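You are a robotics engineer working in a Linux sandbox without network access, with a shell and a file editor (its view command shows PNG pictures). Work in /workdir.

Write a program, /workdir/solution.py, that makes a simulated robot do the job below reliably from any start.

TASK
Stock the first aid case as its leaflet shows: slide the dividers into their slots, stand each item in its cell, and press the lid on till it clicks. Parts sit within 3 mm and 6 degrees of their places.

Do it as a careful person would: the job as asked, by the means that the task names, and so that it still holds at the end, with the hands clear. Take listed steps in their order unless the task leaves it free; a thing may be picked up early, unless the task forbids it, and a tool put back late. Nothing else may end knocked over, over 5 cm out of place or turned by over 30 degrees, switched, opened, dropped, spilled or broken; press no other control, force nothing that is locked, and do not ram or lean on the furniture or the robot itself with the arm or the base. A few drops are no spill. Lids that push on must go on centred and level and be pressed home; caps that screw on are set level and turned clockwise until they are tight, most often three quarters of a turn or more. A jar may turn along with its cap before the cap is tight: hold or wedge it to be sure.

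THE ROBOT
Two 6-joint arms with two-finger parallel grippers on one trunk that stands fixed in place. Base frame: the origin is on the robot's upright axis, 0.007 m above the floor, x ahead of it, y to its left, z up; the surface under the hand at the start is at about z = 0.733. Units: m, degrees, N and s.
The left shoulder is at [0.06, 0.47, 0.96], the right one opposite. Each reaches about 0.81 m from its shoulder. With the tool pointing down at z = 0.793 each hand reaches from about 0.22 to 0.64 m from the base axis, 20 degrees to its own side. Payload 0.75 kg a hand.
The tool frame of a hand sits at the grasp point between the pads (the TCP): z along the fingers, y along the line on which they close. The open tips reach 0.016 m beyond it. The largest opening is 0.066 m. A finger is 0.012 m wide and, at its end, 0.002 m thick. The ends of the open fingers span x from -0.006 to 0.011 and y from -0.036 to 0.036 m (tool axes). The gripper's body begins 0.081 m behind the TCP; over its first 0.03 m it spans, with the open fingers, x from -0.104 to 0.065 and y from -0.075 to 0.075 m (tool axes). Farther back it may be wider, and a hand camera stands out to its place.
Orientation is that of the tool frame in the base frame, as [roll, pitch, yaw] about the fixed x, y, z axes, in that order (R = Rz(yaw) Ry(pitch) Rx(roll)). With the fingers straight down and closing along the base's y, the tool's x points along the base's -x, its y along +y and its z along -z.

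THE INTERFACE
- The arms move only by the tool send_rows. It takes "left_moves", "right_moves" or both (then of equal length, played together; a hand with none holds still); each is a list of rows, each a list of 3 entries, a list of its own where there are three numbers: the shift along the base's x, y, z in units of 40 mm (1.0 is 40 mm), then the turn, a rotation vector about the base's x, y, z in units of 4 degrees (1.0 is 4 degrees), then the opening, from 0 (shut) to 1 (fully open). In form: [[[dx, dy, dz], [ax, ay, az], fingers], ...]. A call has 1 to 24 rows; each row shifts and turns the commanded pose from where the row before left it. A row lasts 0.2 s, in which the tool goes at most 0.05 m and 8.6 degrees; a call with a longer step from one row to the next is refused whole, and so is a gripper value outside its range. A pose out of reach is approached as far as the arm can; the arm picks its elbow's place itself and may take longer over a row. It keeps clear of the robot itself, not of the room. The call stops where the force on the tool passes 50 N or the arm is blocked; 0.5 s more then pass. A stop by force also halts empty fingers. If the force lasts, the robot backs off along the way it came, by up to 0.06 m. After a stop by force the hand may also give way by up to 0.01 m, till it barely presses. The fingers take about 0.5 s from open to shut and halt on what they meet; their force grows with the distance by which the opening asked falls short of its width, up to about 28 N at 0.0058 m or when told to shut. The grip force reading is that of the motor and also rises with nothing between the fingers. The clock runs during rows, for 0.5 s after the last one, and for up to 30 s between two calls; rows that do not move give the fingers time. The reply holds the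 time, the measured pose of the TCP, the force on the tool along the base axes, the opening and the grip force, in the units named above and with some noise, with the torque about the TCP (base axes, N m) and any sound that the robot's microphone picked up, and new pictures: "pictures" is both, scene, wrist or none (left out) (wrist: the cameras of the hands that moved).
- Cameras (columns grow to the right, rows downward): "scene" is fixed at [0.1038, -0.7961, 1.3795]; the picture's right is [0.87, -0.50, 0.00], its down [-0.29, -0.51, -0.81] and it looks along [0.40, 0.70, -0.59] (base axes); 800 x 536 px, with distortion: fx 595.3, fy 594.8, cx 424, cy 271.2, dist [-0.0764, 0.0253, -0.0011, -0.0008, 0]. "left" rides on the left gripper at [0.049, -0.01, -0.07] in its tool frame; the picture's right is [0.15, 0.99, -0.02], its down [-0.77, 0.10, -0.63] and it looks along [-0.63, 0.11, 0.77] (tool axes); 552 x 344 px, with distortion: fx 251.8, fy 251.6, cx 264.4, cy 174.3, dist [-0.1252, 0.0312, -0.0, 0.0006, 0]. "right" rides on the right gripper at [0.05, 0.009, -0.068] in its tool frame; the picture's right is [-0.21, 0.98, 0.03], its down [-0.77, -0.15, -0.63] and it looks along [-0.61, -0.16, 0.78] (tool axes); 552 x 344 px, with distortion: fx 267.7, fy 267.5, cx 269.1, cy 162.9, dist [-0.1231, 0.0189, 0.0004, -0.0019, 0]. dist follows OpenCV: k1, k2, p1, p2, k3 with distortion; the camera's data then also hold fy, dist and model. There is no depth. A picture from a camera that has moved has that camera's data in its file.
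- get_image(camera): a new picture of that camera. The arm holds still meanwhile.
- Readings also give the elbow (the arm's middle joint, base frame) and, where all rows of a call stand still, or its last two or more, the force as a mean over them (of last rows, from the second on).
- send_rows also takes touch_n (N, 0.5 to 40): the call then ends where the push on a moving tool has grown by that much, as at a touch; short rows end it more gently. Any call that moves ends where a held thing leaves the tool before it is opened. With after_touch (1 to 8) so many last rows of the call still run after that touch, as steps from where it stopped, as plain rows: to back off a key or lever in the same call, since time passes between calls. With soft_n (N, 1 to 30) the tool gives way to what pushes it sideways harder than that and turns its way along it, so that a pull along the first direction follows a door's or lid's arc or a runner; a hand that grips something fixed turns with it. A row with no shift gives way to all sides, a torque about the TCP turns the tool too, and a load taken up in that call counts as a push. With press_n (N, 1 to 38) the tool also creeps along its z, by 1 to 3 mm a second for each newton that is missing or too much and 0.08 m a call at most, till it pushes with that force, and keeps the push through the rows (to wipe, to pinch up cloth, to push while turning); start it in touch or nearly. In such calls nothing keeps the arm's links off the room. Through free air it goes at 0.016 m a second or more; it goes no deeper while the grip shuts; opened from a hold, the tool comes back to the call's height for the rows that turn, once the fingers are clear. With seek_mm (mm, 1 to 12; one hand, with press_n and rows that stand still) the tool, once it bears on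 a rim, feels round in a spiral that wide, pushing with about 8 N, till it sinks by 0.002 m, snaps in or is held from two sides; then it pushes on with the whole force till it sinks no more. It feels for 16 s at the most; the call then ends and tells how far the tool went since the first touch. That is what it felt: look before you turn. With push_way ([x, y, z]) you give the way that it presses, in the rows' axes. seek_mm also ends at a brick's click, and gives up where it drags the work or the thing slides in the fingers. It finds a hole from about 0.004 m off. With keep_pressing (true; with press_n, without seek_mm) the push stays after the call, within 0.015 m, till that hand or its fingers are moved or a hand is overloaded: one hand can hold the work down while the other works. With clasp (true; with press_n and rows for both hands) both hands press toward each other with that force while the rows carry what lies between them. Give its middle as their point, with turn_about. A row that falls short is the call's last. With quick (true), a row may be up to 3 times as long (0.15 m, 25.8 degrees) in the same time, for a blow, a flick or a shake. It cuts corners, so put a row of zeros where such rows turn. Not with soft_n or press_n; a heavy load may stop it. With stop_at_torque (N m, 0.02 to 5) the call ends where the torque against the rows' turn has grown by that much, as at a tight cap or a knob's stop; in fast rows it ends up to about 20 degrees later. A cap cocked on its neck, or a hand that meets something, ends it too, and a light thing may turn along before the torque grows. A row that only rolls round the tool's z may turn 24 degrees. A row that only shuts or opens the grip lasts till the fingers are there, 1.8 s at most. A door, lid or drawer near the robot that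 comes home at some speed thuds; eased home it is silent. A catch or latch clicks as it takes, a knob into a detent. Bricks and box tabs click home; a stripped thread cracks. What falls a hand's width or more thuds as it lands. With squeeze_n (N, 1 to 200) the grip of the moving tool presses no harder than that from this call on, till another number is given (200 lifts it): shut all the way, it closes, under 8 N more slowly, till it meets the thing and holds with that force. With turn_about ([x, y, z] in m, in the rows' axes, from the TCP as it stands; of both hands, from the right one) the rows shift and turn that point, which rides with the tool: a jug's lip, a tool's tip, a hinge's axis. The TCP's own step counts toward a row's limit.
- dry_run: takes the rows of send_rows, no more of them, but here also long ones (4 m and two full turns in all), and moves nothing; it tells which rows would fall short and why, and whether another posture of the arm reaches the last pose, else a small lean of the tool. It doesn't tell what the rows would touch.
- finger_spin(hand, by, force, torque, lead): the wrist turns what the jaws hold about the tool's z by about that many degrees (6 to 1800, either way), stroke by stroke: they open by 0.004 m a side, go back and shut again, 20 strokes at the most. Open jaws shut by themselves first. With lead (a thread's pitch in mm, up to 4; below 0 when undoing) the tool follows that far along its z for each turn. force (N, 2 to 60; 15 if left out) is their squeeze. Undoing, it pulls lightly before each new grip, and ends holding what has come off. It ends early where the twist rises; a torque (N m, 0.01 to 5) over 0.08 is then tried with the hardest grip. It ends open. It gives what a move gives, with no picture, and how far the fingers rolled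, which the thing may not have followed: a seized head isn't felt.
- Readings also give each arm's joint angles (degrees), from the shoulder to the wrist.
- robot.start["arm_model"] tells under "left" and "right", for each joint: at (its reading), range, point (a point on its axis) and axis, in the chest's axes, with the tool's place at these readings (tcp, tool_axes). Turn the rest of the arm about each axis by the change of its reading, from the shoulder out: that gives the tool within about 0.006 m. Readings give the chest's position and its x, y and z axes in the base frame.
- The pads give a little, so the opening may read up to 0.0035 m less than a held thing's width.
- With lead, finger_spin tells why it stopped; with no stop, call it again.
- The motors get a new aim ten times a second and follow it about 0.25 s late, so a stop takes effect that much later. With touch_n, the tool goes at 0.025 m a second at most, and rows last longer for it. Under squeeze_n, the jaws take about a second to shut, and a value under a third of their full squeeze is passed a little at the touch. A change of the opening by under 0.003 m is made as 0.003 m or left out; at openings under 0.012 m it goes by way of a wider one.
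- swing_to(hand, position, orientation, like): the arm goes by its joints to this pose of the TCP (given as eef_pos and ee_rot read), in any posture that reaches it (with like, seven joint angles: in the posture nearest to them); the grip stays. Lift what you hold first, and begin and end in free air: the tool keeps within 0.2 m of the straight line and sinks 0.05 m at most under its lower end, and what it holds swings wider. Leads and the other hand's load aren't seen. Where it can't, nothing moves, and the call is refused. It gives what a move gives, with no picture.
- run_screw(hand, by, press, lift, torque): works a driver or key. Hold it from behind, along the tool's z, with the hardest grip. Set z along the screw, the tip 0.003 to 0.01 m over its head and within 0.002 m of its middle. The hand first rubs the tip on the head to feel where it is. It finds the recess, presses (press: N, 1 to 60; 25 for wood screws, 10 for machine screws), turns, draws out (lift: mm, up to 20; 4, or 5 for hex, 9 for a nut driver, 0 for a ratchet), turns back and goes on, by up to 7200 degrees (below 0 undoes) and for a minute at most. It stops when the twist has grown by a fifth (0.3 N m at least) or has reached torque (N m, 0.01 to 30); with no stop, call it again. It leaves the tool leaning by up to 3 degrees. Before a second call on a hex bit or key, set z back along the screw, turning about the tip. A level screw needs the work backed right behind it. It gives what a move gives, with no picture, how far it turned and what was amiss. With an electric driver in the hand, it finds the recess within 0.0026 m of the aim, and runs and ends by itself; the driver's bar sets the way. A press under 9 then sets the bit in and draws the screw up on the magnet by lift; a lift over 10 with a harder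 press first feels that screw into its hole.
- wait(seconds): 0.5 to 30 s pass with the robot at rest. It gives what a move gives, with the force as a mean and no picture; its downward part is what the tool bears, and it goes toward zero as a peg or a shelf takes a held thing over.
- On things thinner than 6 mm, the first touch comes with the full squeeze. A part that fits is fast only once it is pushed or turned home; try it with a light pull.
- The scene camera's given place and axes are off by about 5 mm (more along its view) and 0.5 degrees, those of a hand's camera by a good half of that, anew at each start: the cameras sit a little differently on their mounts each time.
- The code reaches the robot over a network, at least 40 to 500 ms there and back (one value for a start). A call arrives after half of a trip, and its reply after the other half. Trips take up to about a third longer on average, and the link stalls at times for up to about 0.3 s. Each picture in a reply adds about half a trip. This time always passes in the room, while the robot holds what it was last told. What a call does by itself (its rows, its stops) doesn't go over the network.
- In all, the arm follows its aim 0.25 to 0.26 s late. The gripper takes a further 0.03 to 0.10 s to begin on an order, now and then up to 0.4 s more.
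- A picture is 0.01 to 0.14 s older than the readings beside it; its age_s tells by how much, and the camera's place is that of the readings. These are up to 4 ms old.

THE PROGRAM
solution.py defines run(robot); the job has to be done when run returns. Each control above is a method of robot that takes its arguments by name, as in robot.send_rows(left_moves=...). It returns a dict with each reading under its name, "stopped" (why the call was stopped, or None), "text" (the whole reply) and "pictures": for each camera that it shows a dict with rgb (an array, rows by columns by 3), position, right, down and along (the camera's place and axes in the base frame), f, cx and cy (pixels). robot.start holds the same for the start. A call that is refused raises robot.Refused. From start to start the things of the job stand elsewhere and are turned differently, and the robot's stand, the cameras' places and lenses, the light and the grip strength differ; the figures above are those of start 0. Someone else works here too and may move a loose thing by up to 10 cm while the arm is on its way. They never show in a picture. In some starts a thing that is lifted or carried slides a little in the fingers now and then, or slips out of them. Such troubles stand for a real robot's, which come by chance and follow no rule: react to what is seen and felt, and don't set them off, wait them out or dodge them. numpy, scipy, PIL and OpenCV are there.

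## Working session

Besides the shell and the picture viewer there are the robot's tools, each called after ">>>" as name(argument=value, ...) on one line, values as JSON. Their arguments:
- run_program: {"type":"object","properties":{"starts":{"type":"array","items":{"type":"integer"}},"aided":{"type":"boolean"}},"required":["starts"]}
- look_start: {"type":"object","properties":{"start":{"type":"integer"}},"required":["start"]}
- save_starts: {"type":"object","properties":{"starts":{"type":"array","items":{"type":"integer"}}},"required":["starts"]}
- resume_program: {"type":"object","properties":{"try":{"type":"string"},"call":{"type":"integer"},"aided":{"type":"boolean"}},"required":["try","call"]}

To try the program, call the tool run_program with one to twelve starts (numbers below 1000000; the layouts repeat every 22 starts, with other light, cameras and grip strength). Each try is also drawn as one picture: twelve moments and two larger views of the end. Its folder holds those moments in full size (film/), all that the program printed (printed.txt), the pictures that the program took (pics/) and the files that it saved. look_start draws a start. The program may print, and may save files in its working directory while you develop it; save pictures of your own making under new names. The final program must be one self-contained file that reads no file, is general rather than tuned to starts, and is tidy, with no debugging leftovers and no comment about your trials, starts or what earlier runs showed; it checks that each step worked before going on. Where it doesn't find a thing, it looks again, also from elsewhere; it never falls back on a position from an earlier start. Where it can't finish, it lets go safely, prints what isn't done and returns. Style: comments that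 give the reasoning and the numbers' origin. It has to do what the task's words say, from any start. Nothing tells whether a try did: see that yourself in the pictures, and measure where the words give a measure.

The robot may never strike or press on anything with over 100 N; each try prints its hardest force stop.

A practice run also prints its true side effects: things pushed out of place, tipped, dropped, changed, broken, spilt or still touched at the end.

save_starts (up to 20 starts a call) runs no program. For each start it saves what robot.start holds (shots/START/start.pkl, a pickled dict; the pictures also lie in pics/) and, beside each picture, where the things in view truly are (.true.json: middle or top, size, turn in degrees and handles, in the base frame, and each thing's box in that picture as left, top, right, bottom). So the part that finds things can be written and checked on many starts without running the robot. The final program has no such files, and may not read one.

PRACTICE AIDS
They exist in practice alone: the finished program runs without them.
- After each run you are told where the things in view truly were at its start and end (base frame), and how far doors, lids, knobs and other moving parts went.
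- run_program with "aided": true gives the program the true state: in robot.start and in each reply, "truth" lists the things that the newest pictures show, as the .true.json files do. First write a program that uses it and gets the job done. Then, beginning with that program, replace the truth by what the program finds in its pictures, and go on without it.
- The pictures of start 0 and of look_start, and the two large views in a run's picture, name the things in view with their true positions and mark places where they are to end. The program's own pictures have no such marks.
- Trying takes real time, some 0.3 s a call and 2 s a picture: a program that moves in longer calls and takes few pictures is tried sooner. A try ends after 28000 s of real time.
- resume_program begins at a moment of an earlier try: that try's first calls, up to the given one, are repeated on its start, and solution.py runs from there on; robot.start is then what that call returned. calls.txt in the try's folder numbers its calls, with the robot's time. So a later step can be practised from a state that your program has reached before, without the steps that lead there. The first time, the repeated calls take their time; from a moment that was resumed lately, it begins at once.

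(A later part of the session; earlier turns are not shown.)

```bash
cd /workdir && cat src/50_bench.py src/15_models.py
```

```text
# ----------------------------------------------------------------------------
# What is known of the table, and the looking that it takes
# ----------------------------------------------------------------------------

# Ways to look at a place: slant from the vertical, bearing from the shoulder's, and roll (degrees).
SIGHTS = np.array(list(itertools.product(range(5, 66, 10), range(-75, 76, 15), range(-60, 61, 15))))
ALL_ROUND = [(20, 0, 0), (45, -40, 40), (30, -30, -50), (45, 40, -40), (30, 30, 50)]
FROM_ABOVE = [(5, 0, 0), (25, -45, 15), (25, 45, -15)]
NUDGED = np.diag([4 * MM, 4 * MM, 2 * MM, 0.5 * DEG, 0.5 * DEG, 3 * DEG])
SHIFTED = np.diag([4 * MM, 4 * MM, 3 * MM, 0, 0, 5 * DEG])
TUMBLED = np.diag([5 * MM, 5 * MM, 6 * MM, 10 * DEG, 10 * DEG, 6 * DEG])


class Bench:
    def __init__(self, robot):
        self.left, self.right = self.arms = [Arm(robot, side) for side in ('left', 'right')]
        self.tracker = CaseTracker(self.arms)
        self.unseen = [UNSEEN.at(self.case.frame)]
        self.trays, self.leaflet = [], []
        self.seats = []         # all parts as they are to sit in the case, in the order of the work
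        self.seated = self.tracker.seated
        self.loose = []         # parts that have been found and aren't in their seats
        self.borders = None     # of the part of the table that is known to be there
        self.at_work = list(self.arms)

    @property
    def case(self):
        return self.tracker.case

    @property
    def empty_seats(self):
        return [seat for seat in self.seats if seat not in self.seated]

    @property
    def missing(self):
        return (collections.Counter(seat.kind for seat in self.empty_seats)
                - collections.Counter(thing.kind for thing in self.loose))

    @property
    def free_arms(self):
        return [arm for arm in self.arms if not arm.held]

    def hiders(self, without=None):
        things = self.case, *self.tracker.contents(self.case.frame), *self.loose
        return [thing for thing in things if thing is not without]

    def terrain(self, without=None):
        return Terrain(self.tracker.table, [*self.hiders(without), *self.trays, *self.leaflet, *self.unseen])

    def park(self, arm, **options):
        self.at_work.remove(arm)
        arm.move(arm.chain.within_reach(raised(arm.tool, max(0, self.tracker.table + 0.2 - arm.tool[2, 3]))),
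                 arm.home, **options)

    def travel(self, arm, goal, **options):
        """Goes up, across at the least height that clears everything, and down. One arm works at a time."""
        for other in set(self.at_work) - {arm}:
            self.park(other)
        self.at_work = [arm]
        terrain, skin = self.terrain(), arm.skin(max(arm.gap, arm.opening))
        for height in max(arm.tool[2, 3], goal[2, 3]) + np.arange(0, 0.2, 0.015):
            ends = [arm.chain.within_reach(raised(end, height - end[2, 3])) for end in (arm.tool, goal)]
            if terrain.clearance(arm.chain.line(*ends, 0.012), skin).min() > 0.02:
                break
        corners = [corner for corner, end in zip(ends, (arm.tool, goal)) if corner[2, 3] > end[2, 3] + MM]
        if not arm.move(*corners, goal, **options):
            raise Mishap(f'the {arm.side} arm was stopped on its way: {arm.reply["stopped"]}')

    def look(self, arm, place, distance, sight):
        """A view of the place, taken as nearly in the given way as the arm can."""
        axis = unit(TIP / 2 - arm.mount[:3, 3])         # the line of sight between the fingers
        plumb = pose(turn=unit(np.cross(UP, DOWN @ axis)) * np.arccos(axis[2]))[:3, :3] @ DOWN
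        bearing = np.arctan2(*(place - arm.chain.shoulder)[1::-1])
        slant, turn, roll = SIGHTS.T * DEG
        tools = np.tile(np.eye(4), (5, len(SIGHTS), 1, 1))
        tools[..., :3, :3] = Rotation.from_euler('ZYZ', np.c_[bearing + turn, -slant, roll]).as_matrix() @ plumb
        stretches = np.array([[1], [1.15], [1.3], [1.55], [1.9]])
        aims = arm.mount[:3, 3] + axis * stretches * distance
        tools[..., :3, 3] = place - np.einsum('knij,kj->kni', tools[..., :3, :3], aims)
        costs = np.sum(((SIGHTS - sight) / [20, 45, 45]) ** 2, 1) + ((stretches - 1) / 0.3) ** 2
        fair = arm.chain.slack(tools) > 2 * DEG
        tools = tools[fair][np.argsort(costs[fair])]
        terrain, skin = self.terrain(), arm.skin(OPEN)
        for tool in tools:
            if terrain.clearance(tool, skin)[0] > 0.02:
                arm.opening = OPEN
                self.travel(arm, tool, pictures='wrist')
                return arm.view()
        return None

    def looks(self, arm, place, distance, sights):
        return (view for sight in sights if (view := self.look(arm, place, distance, sight)))

    def sight_case(self, view, wide=False):
        """The case's pose as this view has it, or None. A `wide` search needs all of it in view."""
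        held = view.arm.held
        others = self.loose + ([held.sign.at(view.tool @ held.frame)] if held else [])
        fit = self.tracker.match(view, self.case.frame, others, 0.005 if wide else 0.06)
        if wide:
            if fit.support < 0.66:
                fit = max([fit, *self.tracker.search(view, 0.33, others)], key=lambda fit: fit.quality)
            found = fit.support > 0.58 and fit.count > 100
        else:
            self.tracker.doubt(2 * MM, 1 * DEG)
            found = fit.support > 0.5 and np.linalg.norm(fit.thing.place - self.case.place) < 16 * MM
        show('case', fit)  #DEV
        if found and fit.count > 50 and self.tracker.absorb(view, fit):
            return Fit(self.case, [view], fit.others, NUDGED, (4, 3, 2)).thing.frame
        note('CASE NOT SEEN')  #DEV
        return None

    def find_case(self):
        for arm in sorted(self.free_arms, key=lambda arm: arm not in self.at_work):
            for view in self.looks(arm, self.case.middle, 0.3, FROM_ABOVE):
                before = self.case.place
                if self.sight_case(view, wide=True) is not None and np.linalg.norm(self.case.place - before) < 0.015:
                    return
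        raise Mishap('the case is not to be seen')

    def calibrate(self, arm):
        """Finds the camera's mount and white, and the joints' zeros, in views of the case all round."""
        views, whites = [], []
        mounted = False
        for sight in ALL_ROUND[:1] + ALL_ROUND * 2:
            view = self.look(arm, self.case.middle, 0.26 if views else 0.36, sight)
            mounted = mounted or view and arm.find_mount([view])
            if view and mounted and self.sight_case(view, wide=True) is not None:
                views.append(view)
                rgb = covered(view, self.case)['white'] * arm.white
                rgb = rgb[rgb.max(1) < 248]
                rgb = rgb[rgb.sum(1) >= np.median(rgb.sum(1))]
                whites.append(np.median(rgb / rgb.mean(1, keepdims=True), 0))
                arm.white = np.median(whites, 0)
                self.unseen = [UNSEEN.at(self.case.frame)]
                if len(views) > len(ALL_ROUND):
                    for view in views:
                        view.refresh()
                    return views
        raise Stuck(f'the case is not to be seen from the {arm.side} hand')

    def spot(self, thing, views):
        """The best fit of a big thing that stands on the table, within 15 cm and 40 degrees of its pose."""
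        yaws = yaw_of(thing.frame) + np.arange(-40, 41, 2) * DEG
        guesses = Scan(views, thing.place, 0.33).candidates(thing.at(pose(self.tracker.table * UP)), yaws, 4)
        fit = max((Fit(guess, views, (), ON_TABLE, (12, 8, 4, 3)) for guess in (thing, *guesses)),
                  key=lambda fit: fit.support)
        show(thing.name, fit)  #DEV
        return fit

    def measure_tray(self, tray, views):
        """The trays come in various sizes, so each side is shifted to where the views confirm it best."""
        frame = raised(tray.frame, self.tracker.table - tray.place[2])
        sides = np.transpose(span(tray.size[:2] / MM))
        for side in np.eye(4).reshape(4, 2, 2):
            sides = max((sides + by * side for by in range(-24, 25, 3)), key=lambda sides: Fit(
                make_tray(*sides).at(frame), views, self.loose, 0.02 * ON_TABLE, (3,)).support)
        tray = make_tray(*sides).at(frame)
        show('tray', Fit(tray, views, self.loose, 0.02 * ON_TABLE, (3,))); note('   sides', sides.ravel())  #DEV
        return tray

    def read_leaflet(self, views):
        """The parts at their seats, once two views of the drawing agree on them."""
        guess, readings = LEAFLET.at(self.case.frame @ pose((0, 0.2, 0))), []
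        for sight in ((55, 0, 0), (55, -30, 0), (45, 30, 0)):
            views += self.looks(self.right, guess.place + 0.05 * UP, 0.3, [sight])
            fit = self.spot(guess, views)
            if fit.support > 0.7:
                break
        self.leaflet = [fit.thing]
        for arm in self.right, self.left:
            sights = (55, 0, 0), (45, arm.sign * 30, 0), (35, 0, 15), (55, -arm.sign * 30, 0)
            for view in self.looks(arm, (fit.thing.frame @ PANEL)[:3, 3], 0.2, sights):
                close = Fit(fit.thing, [view], (), np.diag(spread(3 * MM, 0.5 * DEG)), (6, 3, 2))
                show('panel', close)  #DEV
                if seats := read_drawing(view, close.thing):
                    readings.append([seat.name for seat in seats])
                    if readings[-1] in readings[:-1]:
                        return seats
        raise Stuck('the leaflet cannot be read')

    def recognise(self, parts, views, place, fallen=False):
        """Adds such missing parts as the views show round the place to the loose ones."""
        scan, fits = Scan(views, place, 0.26), []
        for part in filter(self.missing.get, parts):
            # What has fallen may lie on any face, also in the case or on top of it.
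            rests = [raised(rest, height * MM) for rest in part.rests for height in (0, 18, RIM)]
            for rest in rests if fallen else rests[:1]:
                yaws = np.arange(0, 360 if tilt_of(rest) else 180 if len(part.turns) == 2 else 1, 5) * DEG
                resting = part.at(raised(rest, self.tracker.table + TRAY_FLOOR))
                for guess in scan.candidates(resting, yaws, self.missing[part] + 4):
                    fits.append(best_fit(guess, views, self.hiders(), TUMBLED if fallen else SHIFTED))
        for fit in sorted(fits, key=lambda fit: -fit.quality):
            inner = fit.thing.inner_points
            if self.missing[fit.thing.kind] and all(np.mean(other.distance(inner) < MM) < 0.2 for other in self.hiders()):
                fit = Fit(fit.thing, views, self.hiders(), SHIFTED, (3, 2))
                show(fit.thing.name, fit, save=False)  #DEV
                if fit.confirmed:
                    self.loose.append(fit.thing)
        show_all(views, self.loose)  #DEV

    def survey(self):
        """Finds the case, the leaflet behind it, and the trays with the parts to its right and left."""
        for arm in self.arms:
            self.park(arm)
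        self.calibrate(self.left)
        self.seats = self.read_leaflet(self.calibrate(self.right)) + [LID.at(LID_SEAT)]
        for arm, parts in ((self.right, [DIVIDER, LID]), (self.left, ITEMS)):
            tray = TRAYS[arm.side].at(self.case.frame @ pose((-arm.sign * 0.31, -0.05, 0)))
            views = list(self.looks(arm, tray.place, 0.38, FROM_ABOVE[:1]))
            tray = self.spot(tray, views).thing
            views += self.looks(arm, carry(tray.frame, [0, -tray.size[1] / 5, 0]), 0.3, FROM_ABOVE)
            self.recognise(parts, views, tray.place)
            self.trays.append(self.measure_tray(self.spot(tray, views).thing, views))
        note('missing', [part.name for part in self.missing.elements()])  #DEV
        # The trays stand on the table, so all that lies between them is table too.
        corners = np.concatenate([carry(thing.frame, thing.corners) for thing in (*self.trays, self.case)])
        self.borders = ConvexHull(corners[:, :2]).equations

    def search(self, near):
        """Looks for the missing parts: first near the place, then on the trays, then farther out."""
        places = [near, *(tray.place for tray in self.trays), self.case.place]
        places += [place + (x, y, 0) for place in places[:3] for x, y in ((0, 0.15), (0, -0.15))]
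        for place in places:
            if not self.missing:
                return
            note('SEARCH', [part.name for part in self.missing.elements()], place / MM)  #DEV
            place = np.r_[place[:2], self.tracker.table]
            arm = min(self.free_arms, key=lambda arm: np.linalg.norm(place - arm.chain.shoulder))
            views = list(self.looks(arm, place, 0.3, FROM_ABOVE))
            # Whatever moved one part may have moved its neighbours and their tray.
            for thing in [thing for thing in self.loose if np.linalg.norm(thing.place - place) < 0.2]:
                fit = best_fit(thing, views, self.hiders(thing), NUDGED)
                if fit.count > 40:
                    self.loose.remove(thing)
                    self.loose += [fit.thing] * bool(fit.confirmed)
            for k, tray in enumerate(self.trays):
                if np.linalg.norm(tray.place - place) < 0.2 and (fit := self.spot(tray, views)).support > 0.55:
                    self.trays[k] = fit.thing
            for fallen in False, True:
                self.recognise(self.missing, views, place, fallen)


# ----------------------------------------------------------------------------
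# The hand and the kit. Sizes are in mm, as measured on them with the hands' cameras.
# Each part's origin is in the middle of its foot.
# ----------------------------------------------------------------------------

DOWN = np.diag([-1.0, 1.0, -1.0])       # fingers down, the hand's camera toward the robot
TIP = np.array([3.5, 0, 16]) * MM       # the middle of the fingers' ends, in the tool's frame
# The gripper's rail, motor and spare bracket, each with some 4 mm added for safety.
HAND = (block('hidden', span(76), span(158), (-115, -77)), block('hidden', span(68), span(76), (-230, -115)),
        block('hidden', (-108, -34), span(52), (-144, -86)))
CAMERA = (block('hidden', span(28), span(26), (-24, 2)),)      # in its own frame


def hand_pose(place, heading, lean=0.0, sideways=0.0):
    """The tool pointing down, its tip swung by `lean` toward `heading`; it closes across that."""
    turn = pose(turn=(0, 0, heading)) @ pose(turn=(sideways, 0, 0)) @ pose(turn=(0, -lean, 0))
    return pose(place, turn[:3, :3] @ DOWN)


def lean_of(tools):
    return np.arctan2(-tools[..., 2, 0], -tools[..., 2, 2])


@functools.lru_cache(maxsize=None)
def make_fingers(gap):
    """In the tool's frame. The fingers are wedges, and only their tips close on each other."""
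    wedge = [(x, y, 16) for x in (-1.3, 8.4) for y in (0, 2.2)]
    wedge += [(x, y, -40) for x in (-21.1, 19.9) for y in (5.4, 25.8)]
    root = [(x, y, -40) for x in (-21.1, 21) for y in (5.4, 26)]
    root += [(x, y, z) for x in (-27, 29) for y in (6, 29) for z in (-47, -81)]
    return Thing('fingers', [Solid(colour, [(x, side * (gap / 2 + y), z) for x, y, z in corners])
                             for side in (-1, 1) for colour, corners in (('finger', wedge), ('hidden', root))])


PLAY = 11 * MM      # by which the fingers are wider apart than what they go round


class Part(Thing):
    """A thing to be handled, with all poses of the tool (`grips`, in its frame) that can hold it.

    A hold is the place that the fingers' ends pass by `depth`, the hand's heading (degrees), the
    width there, and how much less it is liked than the best. The hand may lean in each, also
    `sideways`. `turns` are the rotations that leave the part looking the same, and `falls` the
    axes about which it can topple. It is held with `squeeze` newtons at most.
    """

    def __init__(self, name, solids, holds, sideways=(0,), depth=0, turns=2, falls='', squeeze=200):
        super().__init__(name, solids)
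        self.kind = self.squeezed = self
        self.squeeze = squeeze
        self.turns = np.array([upright(0, 0, 0, 2 * np.pi * k / turns) for k in range(turns)])
        self.rests = [np.eye(4)]
        for axis in falls:
            turn = pose(turn=np.eye(3)['xy'.index(axis)] * 90 * DEG)
            corners = carry(turn, self.corners)
            self.rests.append(pose(-corners.min(0) - np.ptp(corners, axis=0) * [0.5, 0.5, 0]) @ turn)
        ways = np.array([(*place, *rest, lean, side) for place, *rest in holds
                         for lean in range(-140, 141, 5) for side in sideways])
        self.grips = np.array([hand_pose(way[:3] * MM, *way[[3, 6, 7]] * DEG) for way in ways])
        self.grips = self.grips @ pose(depth * MM * UP - TIP)
        self.widths, self.drawbacks = ways[:, 4] * MM, ways[:, 5]
        self.plain = (ways[:, 5] == 0) & np.isin(ways[:, 6], (0, 15, 25, 35, 40, 45, 50)) & (ways[:, 7] % 10 == 0)

    @property
    def soft(self):
        return self.kind.squeezed is not self.kind


PITCH, UNITS = 25, 10           # each row of the case is ten units long, with slots between them
ROW = 35.1                      # from the spine's middle to a row's
FLOOR, RIM = 6, 36              # heights in the case
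FAR, NEAR = 1, -1               # the rows; the near one lies along the wall with the label


def make_case():
    """x runs to the right and y away from the label; grey ribs with chamfers form the slots."""
    length, width = 249.6, 128.2    # inside
    solids = [block('white', span(length), span(width), (2.6, FLOOR))]
    holds = [((side * 128.3, y, 21), 90, 7, 1.5) for side in (-1, 1) for y in (-45, -25, 25)]       # end walls
    for k in range(UNITS):
        left, right = (k - UNITS / 2) * PITCH + np.array([1.85, PITCH - 1.85])
        profile = [(x, z) for x in (left, right) for z in (FLOOR, RIM - 3)]
        profile += [(left + 1.6, RIM), (right - 1.6, RIM)]
        for ys in (span(20), (width / 2 - 4.4, width / 2), (-width / 2, 4.4 - width / 2)):
            solids.append(Solid('rib', [(x, y, z) for y in ys for x, z in profile]))
        if k:
            solids.append(block('white', (left - 5.3, left + 1.6), span(12.2), (FLOOR, RIM)))
        holds.append((((left + right) / 2, 0, 18), 0, 20, abs(k - 4.5) / 4))                    # spine
    for side in (-1, 1):
        for out, zs in ((np.array([0, 2.5]), (2.6, RIM)), (np.array([2.5, 7]), (26.6, 27.2))):  # wall, flange
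            solids.append(block('white', span(length + 2 * out[1]), side * (width / 2 + out), zs))
            solids.append(block('white', side * (length / 2 + out), span(width + 2 * out[0]), zs))
    return Part('case', solids, holds)


def carton(name, colour, length, height):
    """Held above the case's rim and its own middle, gently enough for card; a thin one also by its faces."""
    holds = [((0, 0, 37), 0, 43.6, 0), ((0, 0, height - 12), 0, 43.6, 0.4)]
    holds += [((0, 0, 49), 90, length, 0.6)] * (length < 20)
    solids = [block(shade, span(length), span(43.6), np.multiply(zs, height))
              for shade, zs in ((colour, (0.3, 1)), ('label', (0.1, 0.3)), (colour, (0, 0.1)))]
    return Part(name, solids, holds, (-15, -7, 0, 7, 15), falls='xy', squeeze=5)


def round_item(name, colour, width, band, top, *cap, squeeze=7):
    """The label has a white `band` between these heights; `top` gives the body's upper rings."""
    solids = [drum(colour, (width, band[1]), *top), drum('label', (width, band[0]), (width, band[1])),
              drum(colour, (width - 8 * bool(cap), 0), (width - 3 * bool(cap), band[0])), *cap]
    holds = [((0, 0, 37), 0, width, 0), ((0, 0, 43), 0, width, 0.4)]
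    return Part(name, solids, holds, turns=24, falls='y', squeeze=squeeze)


def make_bandage():
    """The roll is so soft that even the lightest grip leaves it oval above its label."""
    roll = round_item('elastic bandage', 'beige', 41.6, (20.3, 34.8), [(41.6, 55)], squeeze=1.1)
    top = drum('beige', (32, 34.8), (32, 55)).corners / MM
    roll.squeezed = copy.copy(roll)
    Thing.__init__(roll.squeezed, roll.name, [Solid('beige', [*top - (6, 0, 0), *top + (6, 0, 0)]), *roll.solids[1:]])
    return roll


def make_tray(xs, ys):
    return Thing('tray', [block('white', xs, ys, (6, 8))])


CASE = make_case()
DIVIDER = Part('divider', [block('orange', span(2.9), span(57), (0, 28.6)),
                           block('orange', span(2.9), span(25.4), (28.6, 43.7))],
               [((0, 0, 30), 90, 2.9, 0), ((0, 0, 36), 90, 2.9, 0.4), ((0, 0, 37), 0, 25.4, 4)], falls='y')
ITEMS = [
    carton('exam glove box', 'purple', 65.6, 62),
    carton('gauze pad box', 'green', 65.6, 58),
    carton('bandage strip box', 'red', 16.7, 66),
    carton('alcohol wipe box', 'yellow', 16.7, 60),
    round_item('burn gel jar', 'pink', 42.3, (6, 14), [(42.3, 40), (41, 42)], drum('pink', (41.8, 42), (41.8, 55.7))),
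    round_item('cotton ball jar', 'grey', 42.3, (6, 14), [(42.3, 41), (41, 43)], drum('grey', (41.8, 43), (41.8, 55.7))),
    make_bandage(),
    round_item('cold spray can', 'teal', 40, (6.5, 16.8), [(40, 49), (37, 53)], drum('teal', (38, 53), (38, 72.2))),
    round_item('eye wash bottle', 'blue', 39.6, (5.5, 15.6), [(39.6, 45.6), (33.6, 50.2)],
               drum('blue', (25.6, 50.2), (25.6, 67.9))),
    round_item('iodine bottle', 'brown', 38.6, (6.1, 16.3), [(38.6, 46.8), (34, 52.6)],
               drum('black', (23.7, 52.6), (23.7, 69.9))),
]
LID = Part('lid', [block('green', span(99), span(15), (75.5, 85))]
           + [block('green', (side * 38.7, side * 49.5), span(15), (58.3, 75.5)) for side in (-1, 1)]
           + [block('clear', span(262.4), span(140), (0, 58.3))], [((0, 0, 80), 0, 15, 0)], range(-30, 31, 10), 12)
LID.sign = Thing('lid', LID.solids[:3])
LID_SEAT = pose((0, 0, 27 * MM))     # on the case's flange
TRAY_FLOOR = 4 * MM
TRAYS = {'left': make_tray(span(284), span(254)), 'right': make_tray(span(290), span(318))}     # roughly

SHEET = pose(turn=(60 * DEG, 0, 0))     # the leaflet leans back; y runs up the sheet
PANEL = SHEET @ pose((134.5 * MM, 64.3 * MM, 0))     # its drawing of the stocked case from above
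PANEL_SCALE = 0.464
LEAFLET = Thing('leaflet', [Solid(colour, carry(SHEET, list(itertools.product(*sides)))) for colour, *sides in (
    ('white', span(421.4), (0, 301), (-1, 0)), ('rib', (73.3, 195.8), (31.4, 97.2), (0, 0.1)))])
LEAFLET.sign = Thing('leaflet', [block('white', span(421), (0, 24), (0, 6))])
# Till they have been seen, things may stand anywhere round the case, and the leaflet behind it.
UNSEEN = Thing('unseen', [block('hidden', span(1400), span(700), (0, 95)),
                          Solid('hidden', [(x, y, z) for x in span(560) for y, z in ((100, 0), (250, 270), (400, 0))])])
# The items' colours in print, over the mean red, green and blue of the whole drawing.
INKS = {'purple': (1.14, 0.99, 1.31), 'green': (0.92, 1.20, 0.96), 'red': (1.26, 0.76, 0.69),
        'yellow': (1.33, 1.25, 0.70), 'pink': (1.36, 1.05, 1.21), 'grey': (0.99, 1.00, 1.04),
        'beige': (0.94, 0.88, 0.78), 'teal': (0.61, 1.09, 1.14), 'blue': (0.62, 0.82, 1.14),
        'brown': (0.77, 0.70, 0.67)}
```

```bash
cd /workdir && cat src/20_vision.py src/40_case.py; cat lg.sh jt.py; ls -d 025*  runs* tries* 2>/dev/null
```

```text
# ----------------------------------------------------------------------------
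# Seeing: known shapes are matched to the pictures' edges; colour only tells them apart
# ----------------------------------------------------------------------------

# Hue and its leeway (degrees), least and most saturation, with the case's white as neutral.
COLOURS = {
    'white': (0, 180, 0.0, 0.16), 'rib': (0, 180, 0.0, 0.3), 'finger': (0, 180, 0.0, 1.0),
    'clear': (0, 180, 0.0, 0.35), 'label': (0, 180, 0.0, 0.3),
    'grey': (0, 180, 0.0, 0.09), 'black': (0, 180, 0.0, 0.25), 'orange': (26, 10, 0.48, 1.0),
    'red': (3, 10, 0.42, 1.0), 'pink': (328, 22, 0.17, 0.55), 'brown': (16, 12, 0.3, 0.8),
    'beige': (36, 12, 0.18, 0.42), 'yellow': (52, 12, 0.3, 1.0), 'green': (127, 14, 0.25, 1.0),
    'teal': (180, 14, 0.33, 1.0), 'blue': (216, 11, 0.33, 1.0), 'purple': (276, 13, 0.22, 1.0),
}
DARKNESS = {'finger': 2, 'rib': 1}      # darker than the background, and than white
GRID = 1.5 * MM                         # of the maps seen from above


def sample(image, pixels, method=cv2.INTER_LINEAR):
    """The image's values at a two-dimensional array of pixel positions."""
    return cv2.remap(image, pixels.astype(np.float32), None, method, borderMode=cv2.BORDER_REPLICATE)


def likeness(rgb, colour):
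    """How well each pixel goes with the colour, from 0 to 1."""
    hue, saturation, _ = cv2.split(cv2.cvtColor(np.maximum(rgb, 0) + np.float32(6), cv2.COLOR_RGB2HSV))
    middle, leeway, least, most = COLOURS[colour]
    off_hue = np.maximum(np.abs(wrap(hue - middle, 360)) - leeway, 0) / 10
    off_saturation = np.maximum(np.maximum(least - saturation, saturation - most), 0) / 0.08
    return np.exp(-off_hue ** 2 - off_saturation ** 2)


class View:
    """A picture from a hand's camera, and where that hand was."""

    def __init__(self, arm, picture):
        self.arm, self.angles, self.gap = arm, arm.angles, arm.gap
        self.raw = np.asarray(picture['rgb'])
        self.focal = np.array([picture['f'], picture['fy']])
        self.centre = np.array([picture['cx'], picture['cy']])
        self.distortion = np.array(picture['dist'], float)
        self.refresh()

    def refresh(self, tool=None):
        """Takes up what is known by now of the arm and its camera."""
        self.rgb = (self.raw / self.arm.white).astype(np.float32)
        self.tool = self.arm.true_pose(self.angles) if tool is None else tool
        self.frame = self.tool @ self.arm.mount
        self.eye = self.frame[:3, 3]
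        self.fingers = make_fingers(round(self.gap / MM)).at(self.tool)

    def project(self, points):
        local = carry(inverse(self.frame), points)
        x, y = np.moveaxis(local[..., :2] / np.maximum(local[..., 2:], 1e-4), -1, 0)
        k1, k2, p1, p2, k3 = self.distortion
        r2 = np.minimum(x * x + y * y, 3.0)     # the lens model holds only a little beyond the corners
        gain = 1 + r2 * (k1 + r2 * (k2 + r2 * k3)) + 2 * (p1 * np.clip(y, -2, 2) + p2 * np.clip(x, -2, 2))
        return np.stack([x * gain + p2 * r2, y * gain + p1 * r2], -1) * self.focal + self.centre

    def rays(self, pixels):
        flat = cv2.undistortPointsIter(((pixels - self.centre) / self.focal).reshape(-1, 1, 2), np.eye(3),
                                       self.distortion, None, None, (3, 20, 1e-7))[:, 0]
        return unit(np.c_[flat, np.ones(len(flat))]) @ self.frame[:3, :3].T

    def holds(self, pixels, border=3):
        return np.all((pixels > border) & (pixels < np.array(self.raw.shape[1::-1]) - 1 - border), -1)

    def open_sight(self):
        """At a quarter of the picture's size: 1 where the fingers aren't in the way."""
        pixels = np.stack(np.meshgrid(*[np.arange(0.0, size, 4) for size in self.raw.shape[1::-1]]), -1)
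        clear = np.isinf(cast([self.fingers], self.eye, self.rays(pixels))[0])
        return cv2.erode(clear.reshape(pixels.shape[:2]).astype(np.float32), np.ones((3, 3)))

    def rectified(self, points):
        """The picture drawn on a grid of points, and where it really shows them."""
        pixels = self.project(points)
        return sample(self.rgb, pixels), sample(self.open_sight, pixels / 4) * self.holds(pixels)


class Outline:
    """Points on the edges of a thing that show in a view, some pixels apart."""

    def __init__(self, view, thing, others):
        self.view, self.count = view, 0
        ends = thing.outline(view.eye)
        lengths = np.linalg.norm(np.cross(*unit(ends - view.eye).swapaxes(0, 1)), axis=1) * view.focal[0]
        points, along = spaced(ends, lengths, np.clip(lengths.sum() / 300, 2, 6))
        pixels = view.project(points)
        inside = view.holds(pixels)
        if not inside.any():
            return
        points, along, pixels = points[inside], along[inside], pixels[inside]
        slopes = (view.project(points[:, None] + 1e-5 * np.eye(3)) - pixels[:, None]) / 1e-5
        normals = unit(np.einsum('nk,nkj->nj', along, slopes))[:, ::-1] * [1, -1]
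        across = pixels + np.array([-1.5, -0.1, 0.1, 1.5])[:, None, None] * normals
        hiders = [] if thing.name == 'fingers' else [view.fingers, *others]
        depths, colours = (a.reshape(4, -1) for a in cast([thing], view.eye, view.rays(across)))
        hidden = cast(hiders, view.eye, view.rays(pixels + (across[::3] - pixels) * 2))[0].reshape(2, -1)
        distances = np.linalg.norm(points - view.eye, axis=1)
        # An edge shows where the colour changes or the surface bends, unless another lies too near.
        bent = np.abs(depths[0] + depths[3] - 2 * distances) > 0.5 * distances / view.focal[0]
        keep = (depths[1:3].max(0) > distances - MM) & (depths[1:3].min(0) > distances - 3 * MM)
        keep &= (hidden.min(0) > distances) & (colours[0] == colours[1]) & (colours[2] == colours[3])
        keep &= (bent | (colours[0] != colours[3])) & np.all(colours != 'hidden', 0) & np.any(colours != '', 0)
        keep &= (colours[0] != colours[3]) | ~np.isin(colours[0], list(DARKNESS))
        self.count, self.pixels, self.normals = keep.sum(), pixels[keep], normals[keep]
        self.colours, self.points = colours[::3, keep], points[keep]
        shifts = np.einsum('nkj,nj->nk', slopes[keep], self.normals)
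        self.terms = np.c_[shifts, np.cross(self.points - thing.place, shifts)]     # pixels per step

    def edges(self, reach):
        """Along each normal: offsets, the contrast of an edge there (or 0), and how well its colours fit."""
        offsets = np.arange(-reach - 1.5, reach + 1.6, 0.5)
        strips = sample(self.view.rgb, self.pixels[:, None] + offsets[:, None] * self.normals[:, None],
                        cv2.INTER_CUBIC)
        change = ndimage.gaussian_filter1d(strips, 1.2, axis=1, order=1, mode='nearest')[:, 3:-3]
        contrast = np.linalg.norm(change, axis=2)
        fitting = np.ones_like(contrast)
        for before, after in set(zip(*self.colours)):
            rows = (self.colours[0] == before) & (self.colours[1] == after)
            for colour, other, part in ((before, after, slice(0, -6)), (after, before, slice(6, None))):
                like = likeness(strips[rows, part], colour or other)
                fitting[rows] *= 0.2 + 0.8 * (like if colour else 1 - like)
            fitting[rows] *= change[rows].sum(2) * (DARKNESS.get(before, 0) - DARKNESS.get(after, 0)) >= 0
        low, peak, high = contrast[:, :-2], contrast[:, 1:-1], contrast[:, 2:]
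        between = np.clip(0.25 * (low - high) / np.minimum(low - 2 * peak + high, -1e-6), -0.25, 0.25)
        return offsets[4:-4] + between, peak * ((peak >= high) & (peak > low) & (peak > 3)), fitting[:, 1:-1]

    def search(self, reach):
        """How far along each normal the likeliest edge lies, and how well its colours fit (0 for none)."""
        offsets, contrast, fitting = self.edges(reach)
        best = np.arange(self.count), (np.sqrt(contrast) * fitting * np.exp(-(offsets / reach) ** 2 / 2)).argmax(1)
        return offsets[best], fitting[best] * (contrast[best] > 0)


def outlines_of(thing, views, others):
    return [outline for view in views if (outline := Outline(view, thing, others)).count]


def spaced(ends, lengths, spacing):
    """Evenly spaced points on line segments, and the segments' directions there."""
    totals = np.cumsum(lengths)
    marks = np.arange(spacing / 2, totals[-1], spacing)
    edge = np.searchsorted(totals, marks)
    along = ends[edge, 1] - ends[edge, 0]
    return ends[edge, 0] + along * ((totals[edge] - marks) / lengths[edge])[:, None], unit(along)


ON_TABLE = np.diag([10 * MM, 10 * MM, 1.5 * MM, 0, 0, 10 * DEG])
ANYHOW = np.diag(spread(20 * MM, 5 * DEG))


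class Fit:
    """A thing moved till its edges lie on those in the views.

    The columns of `freedom` are the steps by which its pose may be off. `support` is the share of
    its outline that the pictures confirm, `covariance` how well that fixes its pose.
    """

    def __init__(self, thing, views, others=(), freedom=ON_TABLE, reaches=(5, 3, 2), amounts=(0,) * 6):
        self.views, self.others, self.thing = views, others, thing.at(nudged(thing.frame, freedom @ amounts))
        self.guess = thing.frame  #DEV
        for reach in reaches:
            self.support, self.merit, self.count, self.covariance = 0.0, 0.0, 0, freedom @ freedom.T
            if not (outlines := outlines_of(self.thing, views, others)):
                return
            terms = np.concatenate([outline.terms for outline in outlines]) @ freedom
            offsets, fitting = map(np.concatenate, zip(*(outline.search(reach) for outline in outlines)))
            offsets, self.count = offsets + terms @ amounts, len(terms)
            # Neighbours err alike, so a view counts as 40 points at most, good to half a pixel.
            worth = (fitting > 0) * min(1, 40 * len(outlines) / self.count) / 0.5 ** 2
            for scale in np.array([0.6, 0.4, 0.3, 0.2, 0.2]) * reach:
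                weights = worth / (1 + ((offsets - terms @ amounts) / scale) ** 2)
                normal = terms.T @ (terms * weights[:, None]) + np.eye(6)
                amounts = np.linalg.solve(normal, terms.T @ (weights * offsets))
            self.thing.frame = nudged(thing.frame, freedom @ amounts)
            self.covariance = freedom @ np.linalg.solve(normal, freedom.T)
            hits = np.exp(-((offsets - terms @ amounts) / 1.2) ** 2) / (self.count + 5)
            self.support, self.merit = hits @ (fitting > 0), hits @ np.sqrt(fitting) - unlikelihood(amounts)

    def colouring(self):
        """How well the pixels that the thing covers go with its colours."""
        total, count = 0.0, 1e-9
        for view in self.views:
            for colour, rgb in covered(view, self.thing, self.others).items():
                total, count = total + likeness(rgb[None], colour).sum(), count + len(rgb)
        return total / count

    @property
    def quality(self):
        return self.support * self.colouring

    @property
    def confirmed(self):
        """Stray edges alone give a support of 0.2 to 0.4."""
        return self.support > 0.42 and self.colouring > 0.3 and self.quality > 0.24


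def unlikelihood(amounts):
    return 0.015 * np.log1p(np.square(amounts)).sum(-1)


def best_fit(thing, views, others, freedom):
    """A fit that isn't caught by stray edges: a swarm of poses settles on ever less blurred ones."""
    starts = [np.zeros(6)]
    if outlines := outlines_of(thing, views, others):
        terms = np.concatenate([outline.terms for outline in outlines]) @ freedom
        reach = int(np.clip(2 * np.linalg.norm(terms, axis=1).mean(), 8, 48))
        _, contrast, fitting = map(np.concatenate, zip(*(outline.edges(reach) for outline in outlines)))
        chance = np.random.default_rng(0)
        rows = chance.permutation(len(terms))[:250]
        terms, marks = terms[rows], np.pad(np.sqrt(fitting * np.minimum(contrast / 8, 1))[rows], ((0, 0), (9, 9)))
        swarms = chance.normal(size=(6, 200, 6)) * np.linspace(0.4, 1.4, 6)[:, None, None]
        for blur in np.geomspace(reach / 5, 0.8, 12):
            size = 2 * int(3 * blur) + 1
            hill = np.exp(-np.linspace(-1.5, 1.5, size) ** 2)[None] - 1
            blurred = ndimage.grey_dilation(marks, structure=hill, mode='constant')
            cells = np.clip((2 * swarms @ terms.T + marks.shape[1] / 2).astype(int), 0, marks.shape[1] - 1)
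            scores = blurred[np.arange(len(terms)), cells].mean(2) - unlikelihood(swarms)
            fittest = np.take_along_axis(swarms, np.argsort(-scores)[:, :20, None], 1)
            scatter = np.linalg.cholesky(np.linalg.inv(12 * terms.T @ terms / len(terms) / blur ** 2 + 4 * np.eye(6)))
            swarms = np.tile(fittest, (1, 10, 1)) + chance.normal(size=swarms.shape) @ scatter.T
        for start in fittest[np.argsort(-scores.max(1))[:4], 0]:
            if np.all(np.abs((starts - start) @ terms.T).mean(1) > 0.7):
                starts.append(start)
    return max((Fit(thing, views, others, freedom, (4, 3, 2), start) for start in starts), key=lambda fit: fit.merit)


def covered(view, thing, others=()):
    """For each of the thing's colours, samples of the picture where that colour should show."""
    corners = np.clip(view.project(carry(thing.frame, thing.corners)), 0, np.array(view.raw.shape[1::-1]) - 1)
    pixels = np.stack(np.meshgrid(*np.linspace(corners.min(0), corners.max(0), 36).T), -1)
    rays = view.rays(pixels)
    depths, colours = cast([thing], view.eye, rays)
    shown = (depths < cast([view.fingers, *others], view.eye, rays)[0]) & (colours != 'hidden')
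    rgb = sample(view.rgb, pixels).reshape(-1, 3)
    return {colour: rgb[shown & (colours == colour)] for colour in set(colours[shown])}


class Scan:
    """Looks for shapes in a square of the table, in the views redrawn as from above.

    A thing's top edges fall on each other in all views when these are drawn at the edges' height.
    """

    def __init__(self, views, middle, half_width):
        self.views, self.levels = views, {}
        steps = np.arange(-half_width, half_width, GRID)
        self.places = np.stack(np.meshgrid(middle[0] + steps, middle[1] + steps, indexing='ij'), -1)

    def level(self, height):
        """Each view at that height with its share in each cell, and the edges' mean orientation."""
        key = round(height / (2 * MM))
        if key not in self.levels:
            points = np.dstack([self.places, np.full(self.places.shape[:2], key * 2 * MM)])
            images, shown = zip(*(view.rectified(points) for view in self.views))
            shares = (np.array(shown) / (np.sum(shown, 0) + 0.4)).astype(np.float32)
            edges = 0
            for image, share in zip(images, shares):
                smooth = cv2.GaussianBlur(np.log(image + 25), (0, 0), 0.7)
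                slope = cv2.Sobel(smooth, -1, 0, 1) + 1j * cv2.Sobel(smooth, -1, 1, 0)
                edges = edges + share * (slope ** 2).sum(2) / ((np.abs(slope) ** 2).sum(2) + 0.1)
            self.levels[key] = images, shares, cv2.GaussianBlur(np.dstack([edges.real, edges.imag]), (0, 0), 0.8)
        return self.levels[key]

    @staticmethod
    def summed(image, offsets, weights):
        """For each cell, the weighted sum of the image at these offsets (complex) from it."""
        cells = np.round(np.array([offsets.real, offsets.imag]) / GRID).astype(int)
        half = np.abs(cells).max(1, keepdims=True)
        kernel = np.zeros(2 * half[:, 0] + 1, np.float32)
        np.add.at(kernel, tuple(cells + half), weights)
        return cv2.filter2D(image, -1, kernel, borderType=cv2.BORDER_CONSTANT)

    def candidates(self, thing, yaws, count):
        """The likeliest poses of the thing, which is given at its height over the base's origin."""
        eye, sign = 1000 * UP, thing.sign.at(thing.frame)
        ends = sign.outline(eye)
        rim, along = spaced(ends, np.linalg.norm(np.diff(ends[..., :2], axis=1)[:, 0], axis=1), GRID)
        beside = rim + np.array([-0.5, 0.5])[:, None, None] * MM * unit(np.cross(along, UP))
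        depths, colours = (a.reshape(2, -1) for a in cast([sign], eye, unit(beside.reshape(-1, 3) - eye)))
        tops = np.maximum(eye[2] - depths, 0)
        shows = (colours[0] != colours[1]) | (np.abs(tops[0] - tops[1]) > 4 * MM)
        shows &= np.abs(tops.max(0) - rim[:, 2]) < MM
        rim, normals = rim[shows], unit(along[shows, :2]) @ [1j, -1]
        layers = [(rim[part, :2] @ [1, 1j], normals[part] ** 2 / len(rim), self.level(rim[part, 2].mean())[2])
                  for part in by_height(rim, 8 * MM)]
        body = sign.inner_points
        fills = []
        for part in by_height(body, 12 * MM):
            images, shares, _ = self.level(body[part, 2].mean())
            like = sum(share * likeness(image, thing.colour) for image, share in zip(images, shares))
            fills.append((body[part, :2] @ [1, 1j], like))
        scores = []
        for turn in np.exp(1j * np.asarray(yaws)):
            edges = sum(self.summed(image[..., 0], points * turn, (weights * turn ** 2).real)
                        + self.summed(image[..., 1], points * turn, (weights * turn ** 2).imag)
                        for points, weights, image in layers)
            colour = sum(self.summed(like, points * turn, 1 / len(body)) for points, like in fills)
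            scores.append(edges * (0.05 + colour))
        best, which = np.max(scores, 0), np.argmax(scores, 0)
        peaks = np.argwhere((best == ndimage.maximum_filter(best, 11)) & (best > 0))
        peaks = sorted(map(tuple, peaks), key=lambda cell: -best[cell])[:count]
        self.scores = [best[cell] for cell in peaks]  #DEV
        return [thing.at(upright(*self.places[cell], 0, yaws[which[cell]]) @ thing.frame) for cell in peaks]


def by_height(points, step):
    """Masks that sort the points into layers from the top down; scant layers are left out."""
    layers = ((points[:, 2].max() - points[:, 2]) // step).astype(int)
    return [layers == k for k in np.flatnonzero(np.bincount(layers) > 0.1 * len(points))]


# ----------------------------------------------------------------------------
# The case, which also serves as the target that both arms are calibrated on
# ----------------------------------------------------------------------------

JOLTED = np.diag([5 * MM, 5 * MM, 4 * MM, 0.8 * DEG, 0.8 * DEG, 2 * DEG])


class CaseTracker:
    """Where the case is, and the zeros of the twelve joints that make all views of it agree.

    The case stands level, so it also gives the true vertical and the table's height.
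    """

    def __init__(self, arms):
        self.arms = arms
        self.seated = {}        # for each seat that is filled, the part as it sits in the case
        zeros = np.tile([1, 1, 1.2, 2.2, 2.2, 2.2], 2) * DEG
        self.estimate = Estimate(np.r_[np.zeros(12), 0.5, 0.08, 0.74, -90 * DEG], np.r_[zeros, 1, 1, 8 * MM, 1])
        self.publish()

    @property
    def table(self):
        return self.estimate.mean[14]

    def publish(self):
        self.case = CASE.at(upright(*self.estimate.mean[12:]))
        for arm, zeros in zip(self.arms, self.estimate.mean[:12].reshape(2, 6)):
            arm.zeros = zeros.copy()

    def doubt(self, shift, turn, frame=None):
        """The case may have been moved by so much, from where it was or from this pose."""
        if frame is not None:
            self.estimate.mean[[12, 13, 15]] = *frame[:2, 3], yaw_of(frame)
        self.estimate.loosen(slice(12, 16), [shift, shift, 0, turn])
        self.publish()

    def contents(self, frame):
        return [part.at(frame @ part.frame) for part in self.seated.values()]

    def fit(self, view, frame, others, reaches=(3, 2)):
        return Fit(CASE.at(frame), [view], [*others, *self.contents(frame)], ANYHOW, reaches)

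    def match(self, view, frame, others, margin=0.005):
        """The best fit near this pose. The ribs repeat, so one unit to either side is tried too."""
        frame = best_fit(CASE.at(frame), [view], [*others, *self.contents(frame)], JOLTED).thing.frame
        fit = self.fit(view, frame, others)
        while True:
            beside = [self.fit(view, fit.thing.frame @ pose((side * PITCH * MM, 0, 0)), others) for side in (-1, 1)]
            best = max(beside, key=lambda fit: fit.quality)
            if best.quality < fit.quality + margin:
                return fit
            fit = best

    def search(self, view, half_width, others):
        """The best fits so far around; an arm not yet calibrated sees the case higher or lower."""
        scan, yaws = Scan([view], self.case.place, half_width), yaw_of(self.case.frame) + np.arange(-60, 61, 3) * DEG
        guesses = [guess.frame for height in self.table + np.array([-14, 0, 14]) * MM
                   for guess in scan.candidates(CASE.at(pose((0, 0, height))), yaws, 3)]
        fits = sorted((self.fit(view, guess, others, (6, 4, 2)) for guess in guesses),
                      key=lambda fit: fit.quality * fit.count ** 0.5)
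        return [self.match(view, fit.thing.frame, others) for fit in fits[-2:] if fit.count > 80]

    def absorb(self, view, fit):
        """Takes in a sighting, unless it has the case off the table or tilted."""
        tool, jacobian = view.arm.chain.forward(view.angles + view.arm.zeros)
        lever = np.eye(6)
        lever[:3, 3:] = np.cross(np.eye(3), fit.thing.place - tool[:3, 3]).T
        terms = np.zeros((6, 16))
        first = 6 * self.arms.index(view.arm)
        terms[:, first:first + 6] = -lever @ jacobian
        terms[[0, 1, 2, 5], [12, 13, 14, 15]] = 1
        noise = fit.covariance + lever @ np.diag(spread(0.5 * MM, 0.15 * DEG) ** 2) @ lever.T
        miss = step_to(self.case.frame, fit.thing.frame)
        note('   surprise %.1f' % self.estimate.surprise(terms, miss, noise))  #DEV
        if self.estimate.surprise(terms, miss, noise) > 6:      # it has been moved
            self.doubt(0.05, 20 * DEG)
        if self.estimate.surprise(terms, miss, noise) > 14:
            return False
        self.estimate.update(terms, miss, noise)
        self.publish()
        view.refresh()
        return True
#!/bin/sh
# lg.sh FOLDER from to
awk -v a=$2 -v b=$3 '$1>=a && $1<=b' /workdir/runs/$1/log.txt | grep -v "TEXT stops so far" | tr -s ' ' | cut -c1-${4:-130}
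"""jt.py FOLDER from to: per call the rows' sum, the joints and force"""
import sys,pickle,numpy as np
st,R=pickle.load(open(f'/workdir/runs/{sys.argv[1]}/replies.pkl','rb'))
for i,(n,k,r) in list(enumerate(R,1))[int(sys.argv[2])-1:int(sys.argv[3])]:
    s='left' if 'left_moves' in k else 'right'; rows=k.get(s+'_moves',[])
    print(i,s[0],'%.1f'%r['t'],len(rows),(np.sum([x[0] for x in rows],0)*40).round().astype(int),(np.array(r[s+'_eef_pos'])*1000).round().astype(int),np.round(r[s+'_joint angles']).astype(int),np.round(r[s+'_force']).astype(int),round(r[s+'_finger_gap']*1000,1),r.get('heard') or '')
runs
```

```bash
cd /workdir && ./lg.sh 025_start12 100 122 150; python3 jt.py 025_start12 108 118
```

```text
100 fit case (437.3 115.5 749.8 y-33.7 t0.1) s0.80 c0.99 n631
100 surprise 1.0
100 fit after (50.1 34.7 5.9 y-0.0 t0.6) s0.80 c0.80 n62
100 SEAT divider [-0.2 -0.3 -0.1 -0.2 -0.6 -0. ] s0.80 c0.80
100 truth case divider [48.9 36.6 28. ] tilt 0 yaw 1 mine [49.8 34.8 27.7] tilt 0.6 yaw -0.0
100 CHECKPOINT 16 cpu 58
100 take divider right (396.7 -206.7 749.8 y95.5 t0.0) cost 4.4 tip [ 0. 0. 36.] axis [ -0. -70.7 -70.7]
102 fit before (396.8 -206.1 750.7 y95.5 t0.3) s0.85 c0.67 n155
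102 shift [ 0.1 0.6 1. 0.3 0. -0. ]
104 fit before (396.8 -206.5 752.0 y95.7 t0.1) s0.76 c0.64 n238
104 shift [-0. -0.4 1.2 -0.2 0. 0.2]
105 feel [-1. -1. -1.1 -0.4 0.3 -0.1]
108 gap 2.0 25.9
113 fit held (538.7 47.9 813.5 y147.2 t7.5) s0.78 c0.82 n111
113 in hand [ 0.3 -0.4 0.9 -0.5 -0.4 0.8]
113 fit case (438.2 115.7 750.1 y-33.7 t0.1) s0.83 c0.98 n275
113 surprise 0.6
114 fit held (534.7 82.8 803.6 y146.3 t8.0) s0.80 c0.81 n107
114 in hand [ 0.2 -0.1 -0.2 -0.1 0. -0.3]
114 fit near (438.3 116.0 750.0 y-33.7 t0.1) s0.66 c0.98 n226
114 truth case divider [98.9 30.5 77. ] tilt 8 yaw 0 mine [98.6 28.8 75.2] tilt 8.0 yaw -0.0
116 corner -22.5 [-3.8 -3.3 30.5 1.2 -1. 0.2]
118 fit held (498.7 4.1 812.4 y146.5 t7.6) s0.73 c0.74 n110
118 in hand [-0.1 -0. 0.2 -0.2 -0.1 0.2]
118 fit case (437.3 115.3 749.9 y-33.7 t0.2) s0.82 c0.99 n429
118 surprise 0.9
119 fit held (532.7 82.9 802.4 y146.0 t7.9) s0.78 c0.82 n107
119 in hand [ 0.2 -0.2 -0.4 -0.1 0. -0.3]
119 fit near (438.3 116.4 750.3 y-33.7 t0.1) s0.69 c0.98 n244
119 truth case divider [97.8 28.5 76. ] tilt 9 yaw 0 mine [97.2 27.6 73.6] tilt 7.9 yaw -0.2
121 corner -17.5 [-2.6 -2.7 25.4 1.4 -1.2 -0. ]
108 r 337.1 1 [0 0 0] [ 384 -196  800] [  55   25    0  129 -105   34  -41] [-2  0  4] 2.0 
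109 r 340.4 13 [ 1  1 22] [ 384 -197  813] [  55   22    0  129 -100   33  -47] [ 3  5 -9] 2.0 
110 r 342.2 5 [ 1  3 30] [ 385 -196  842] [ 55  17   0 129 -94  33 -54] [ 2  3 -7] 2.0 
111 r 347.9 24 [49 76 42] [ 432 -118  889] [ 54  23   0 101 -51  39   8] [-6 -8  1] 2.0 
112 r 353.4 24 [57 97  0] [489 -21 886] [ 50  40   0  68 -17  44 101] [ -9 -11   0] 2.0 
113 r 357.9 19 [ 36  65 -34] [526  47 855] [ 46  57   0  43   8  44 160] [0 1 4] 2.0 
114 r 361.1 10 [-7 37 -4] [522  81 846] [ 49  71   0  17   2  56 167] [-1 -2  3] 2.0 
115 r 362.8 4 [ 4 -1 20] [522  80 845] [ 49  70   0  20   3  55 166] [13 16 -4] 2.0 
116 r 364.8 6 [2 3 3] [524  83 854] [ 49  69   0  20   3  54 166] [ 1  0 -2] 2.0 
117 r 366.1 3 [0 1 0] [524  83 851] [ 49  69   0  21   3  52 166] [ 8  8 -3] 2.0 
118 r 369.5 13 [-40 -81 -21] [487   4 855] [ 46  43   0  71  10  31 157] [1 2 4] 2.0 
```

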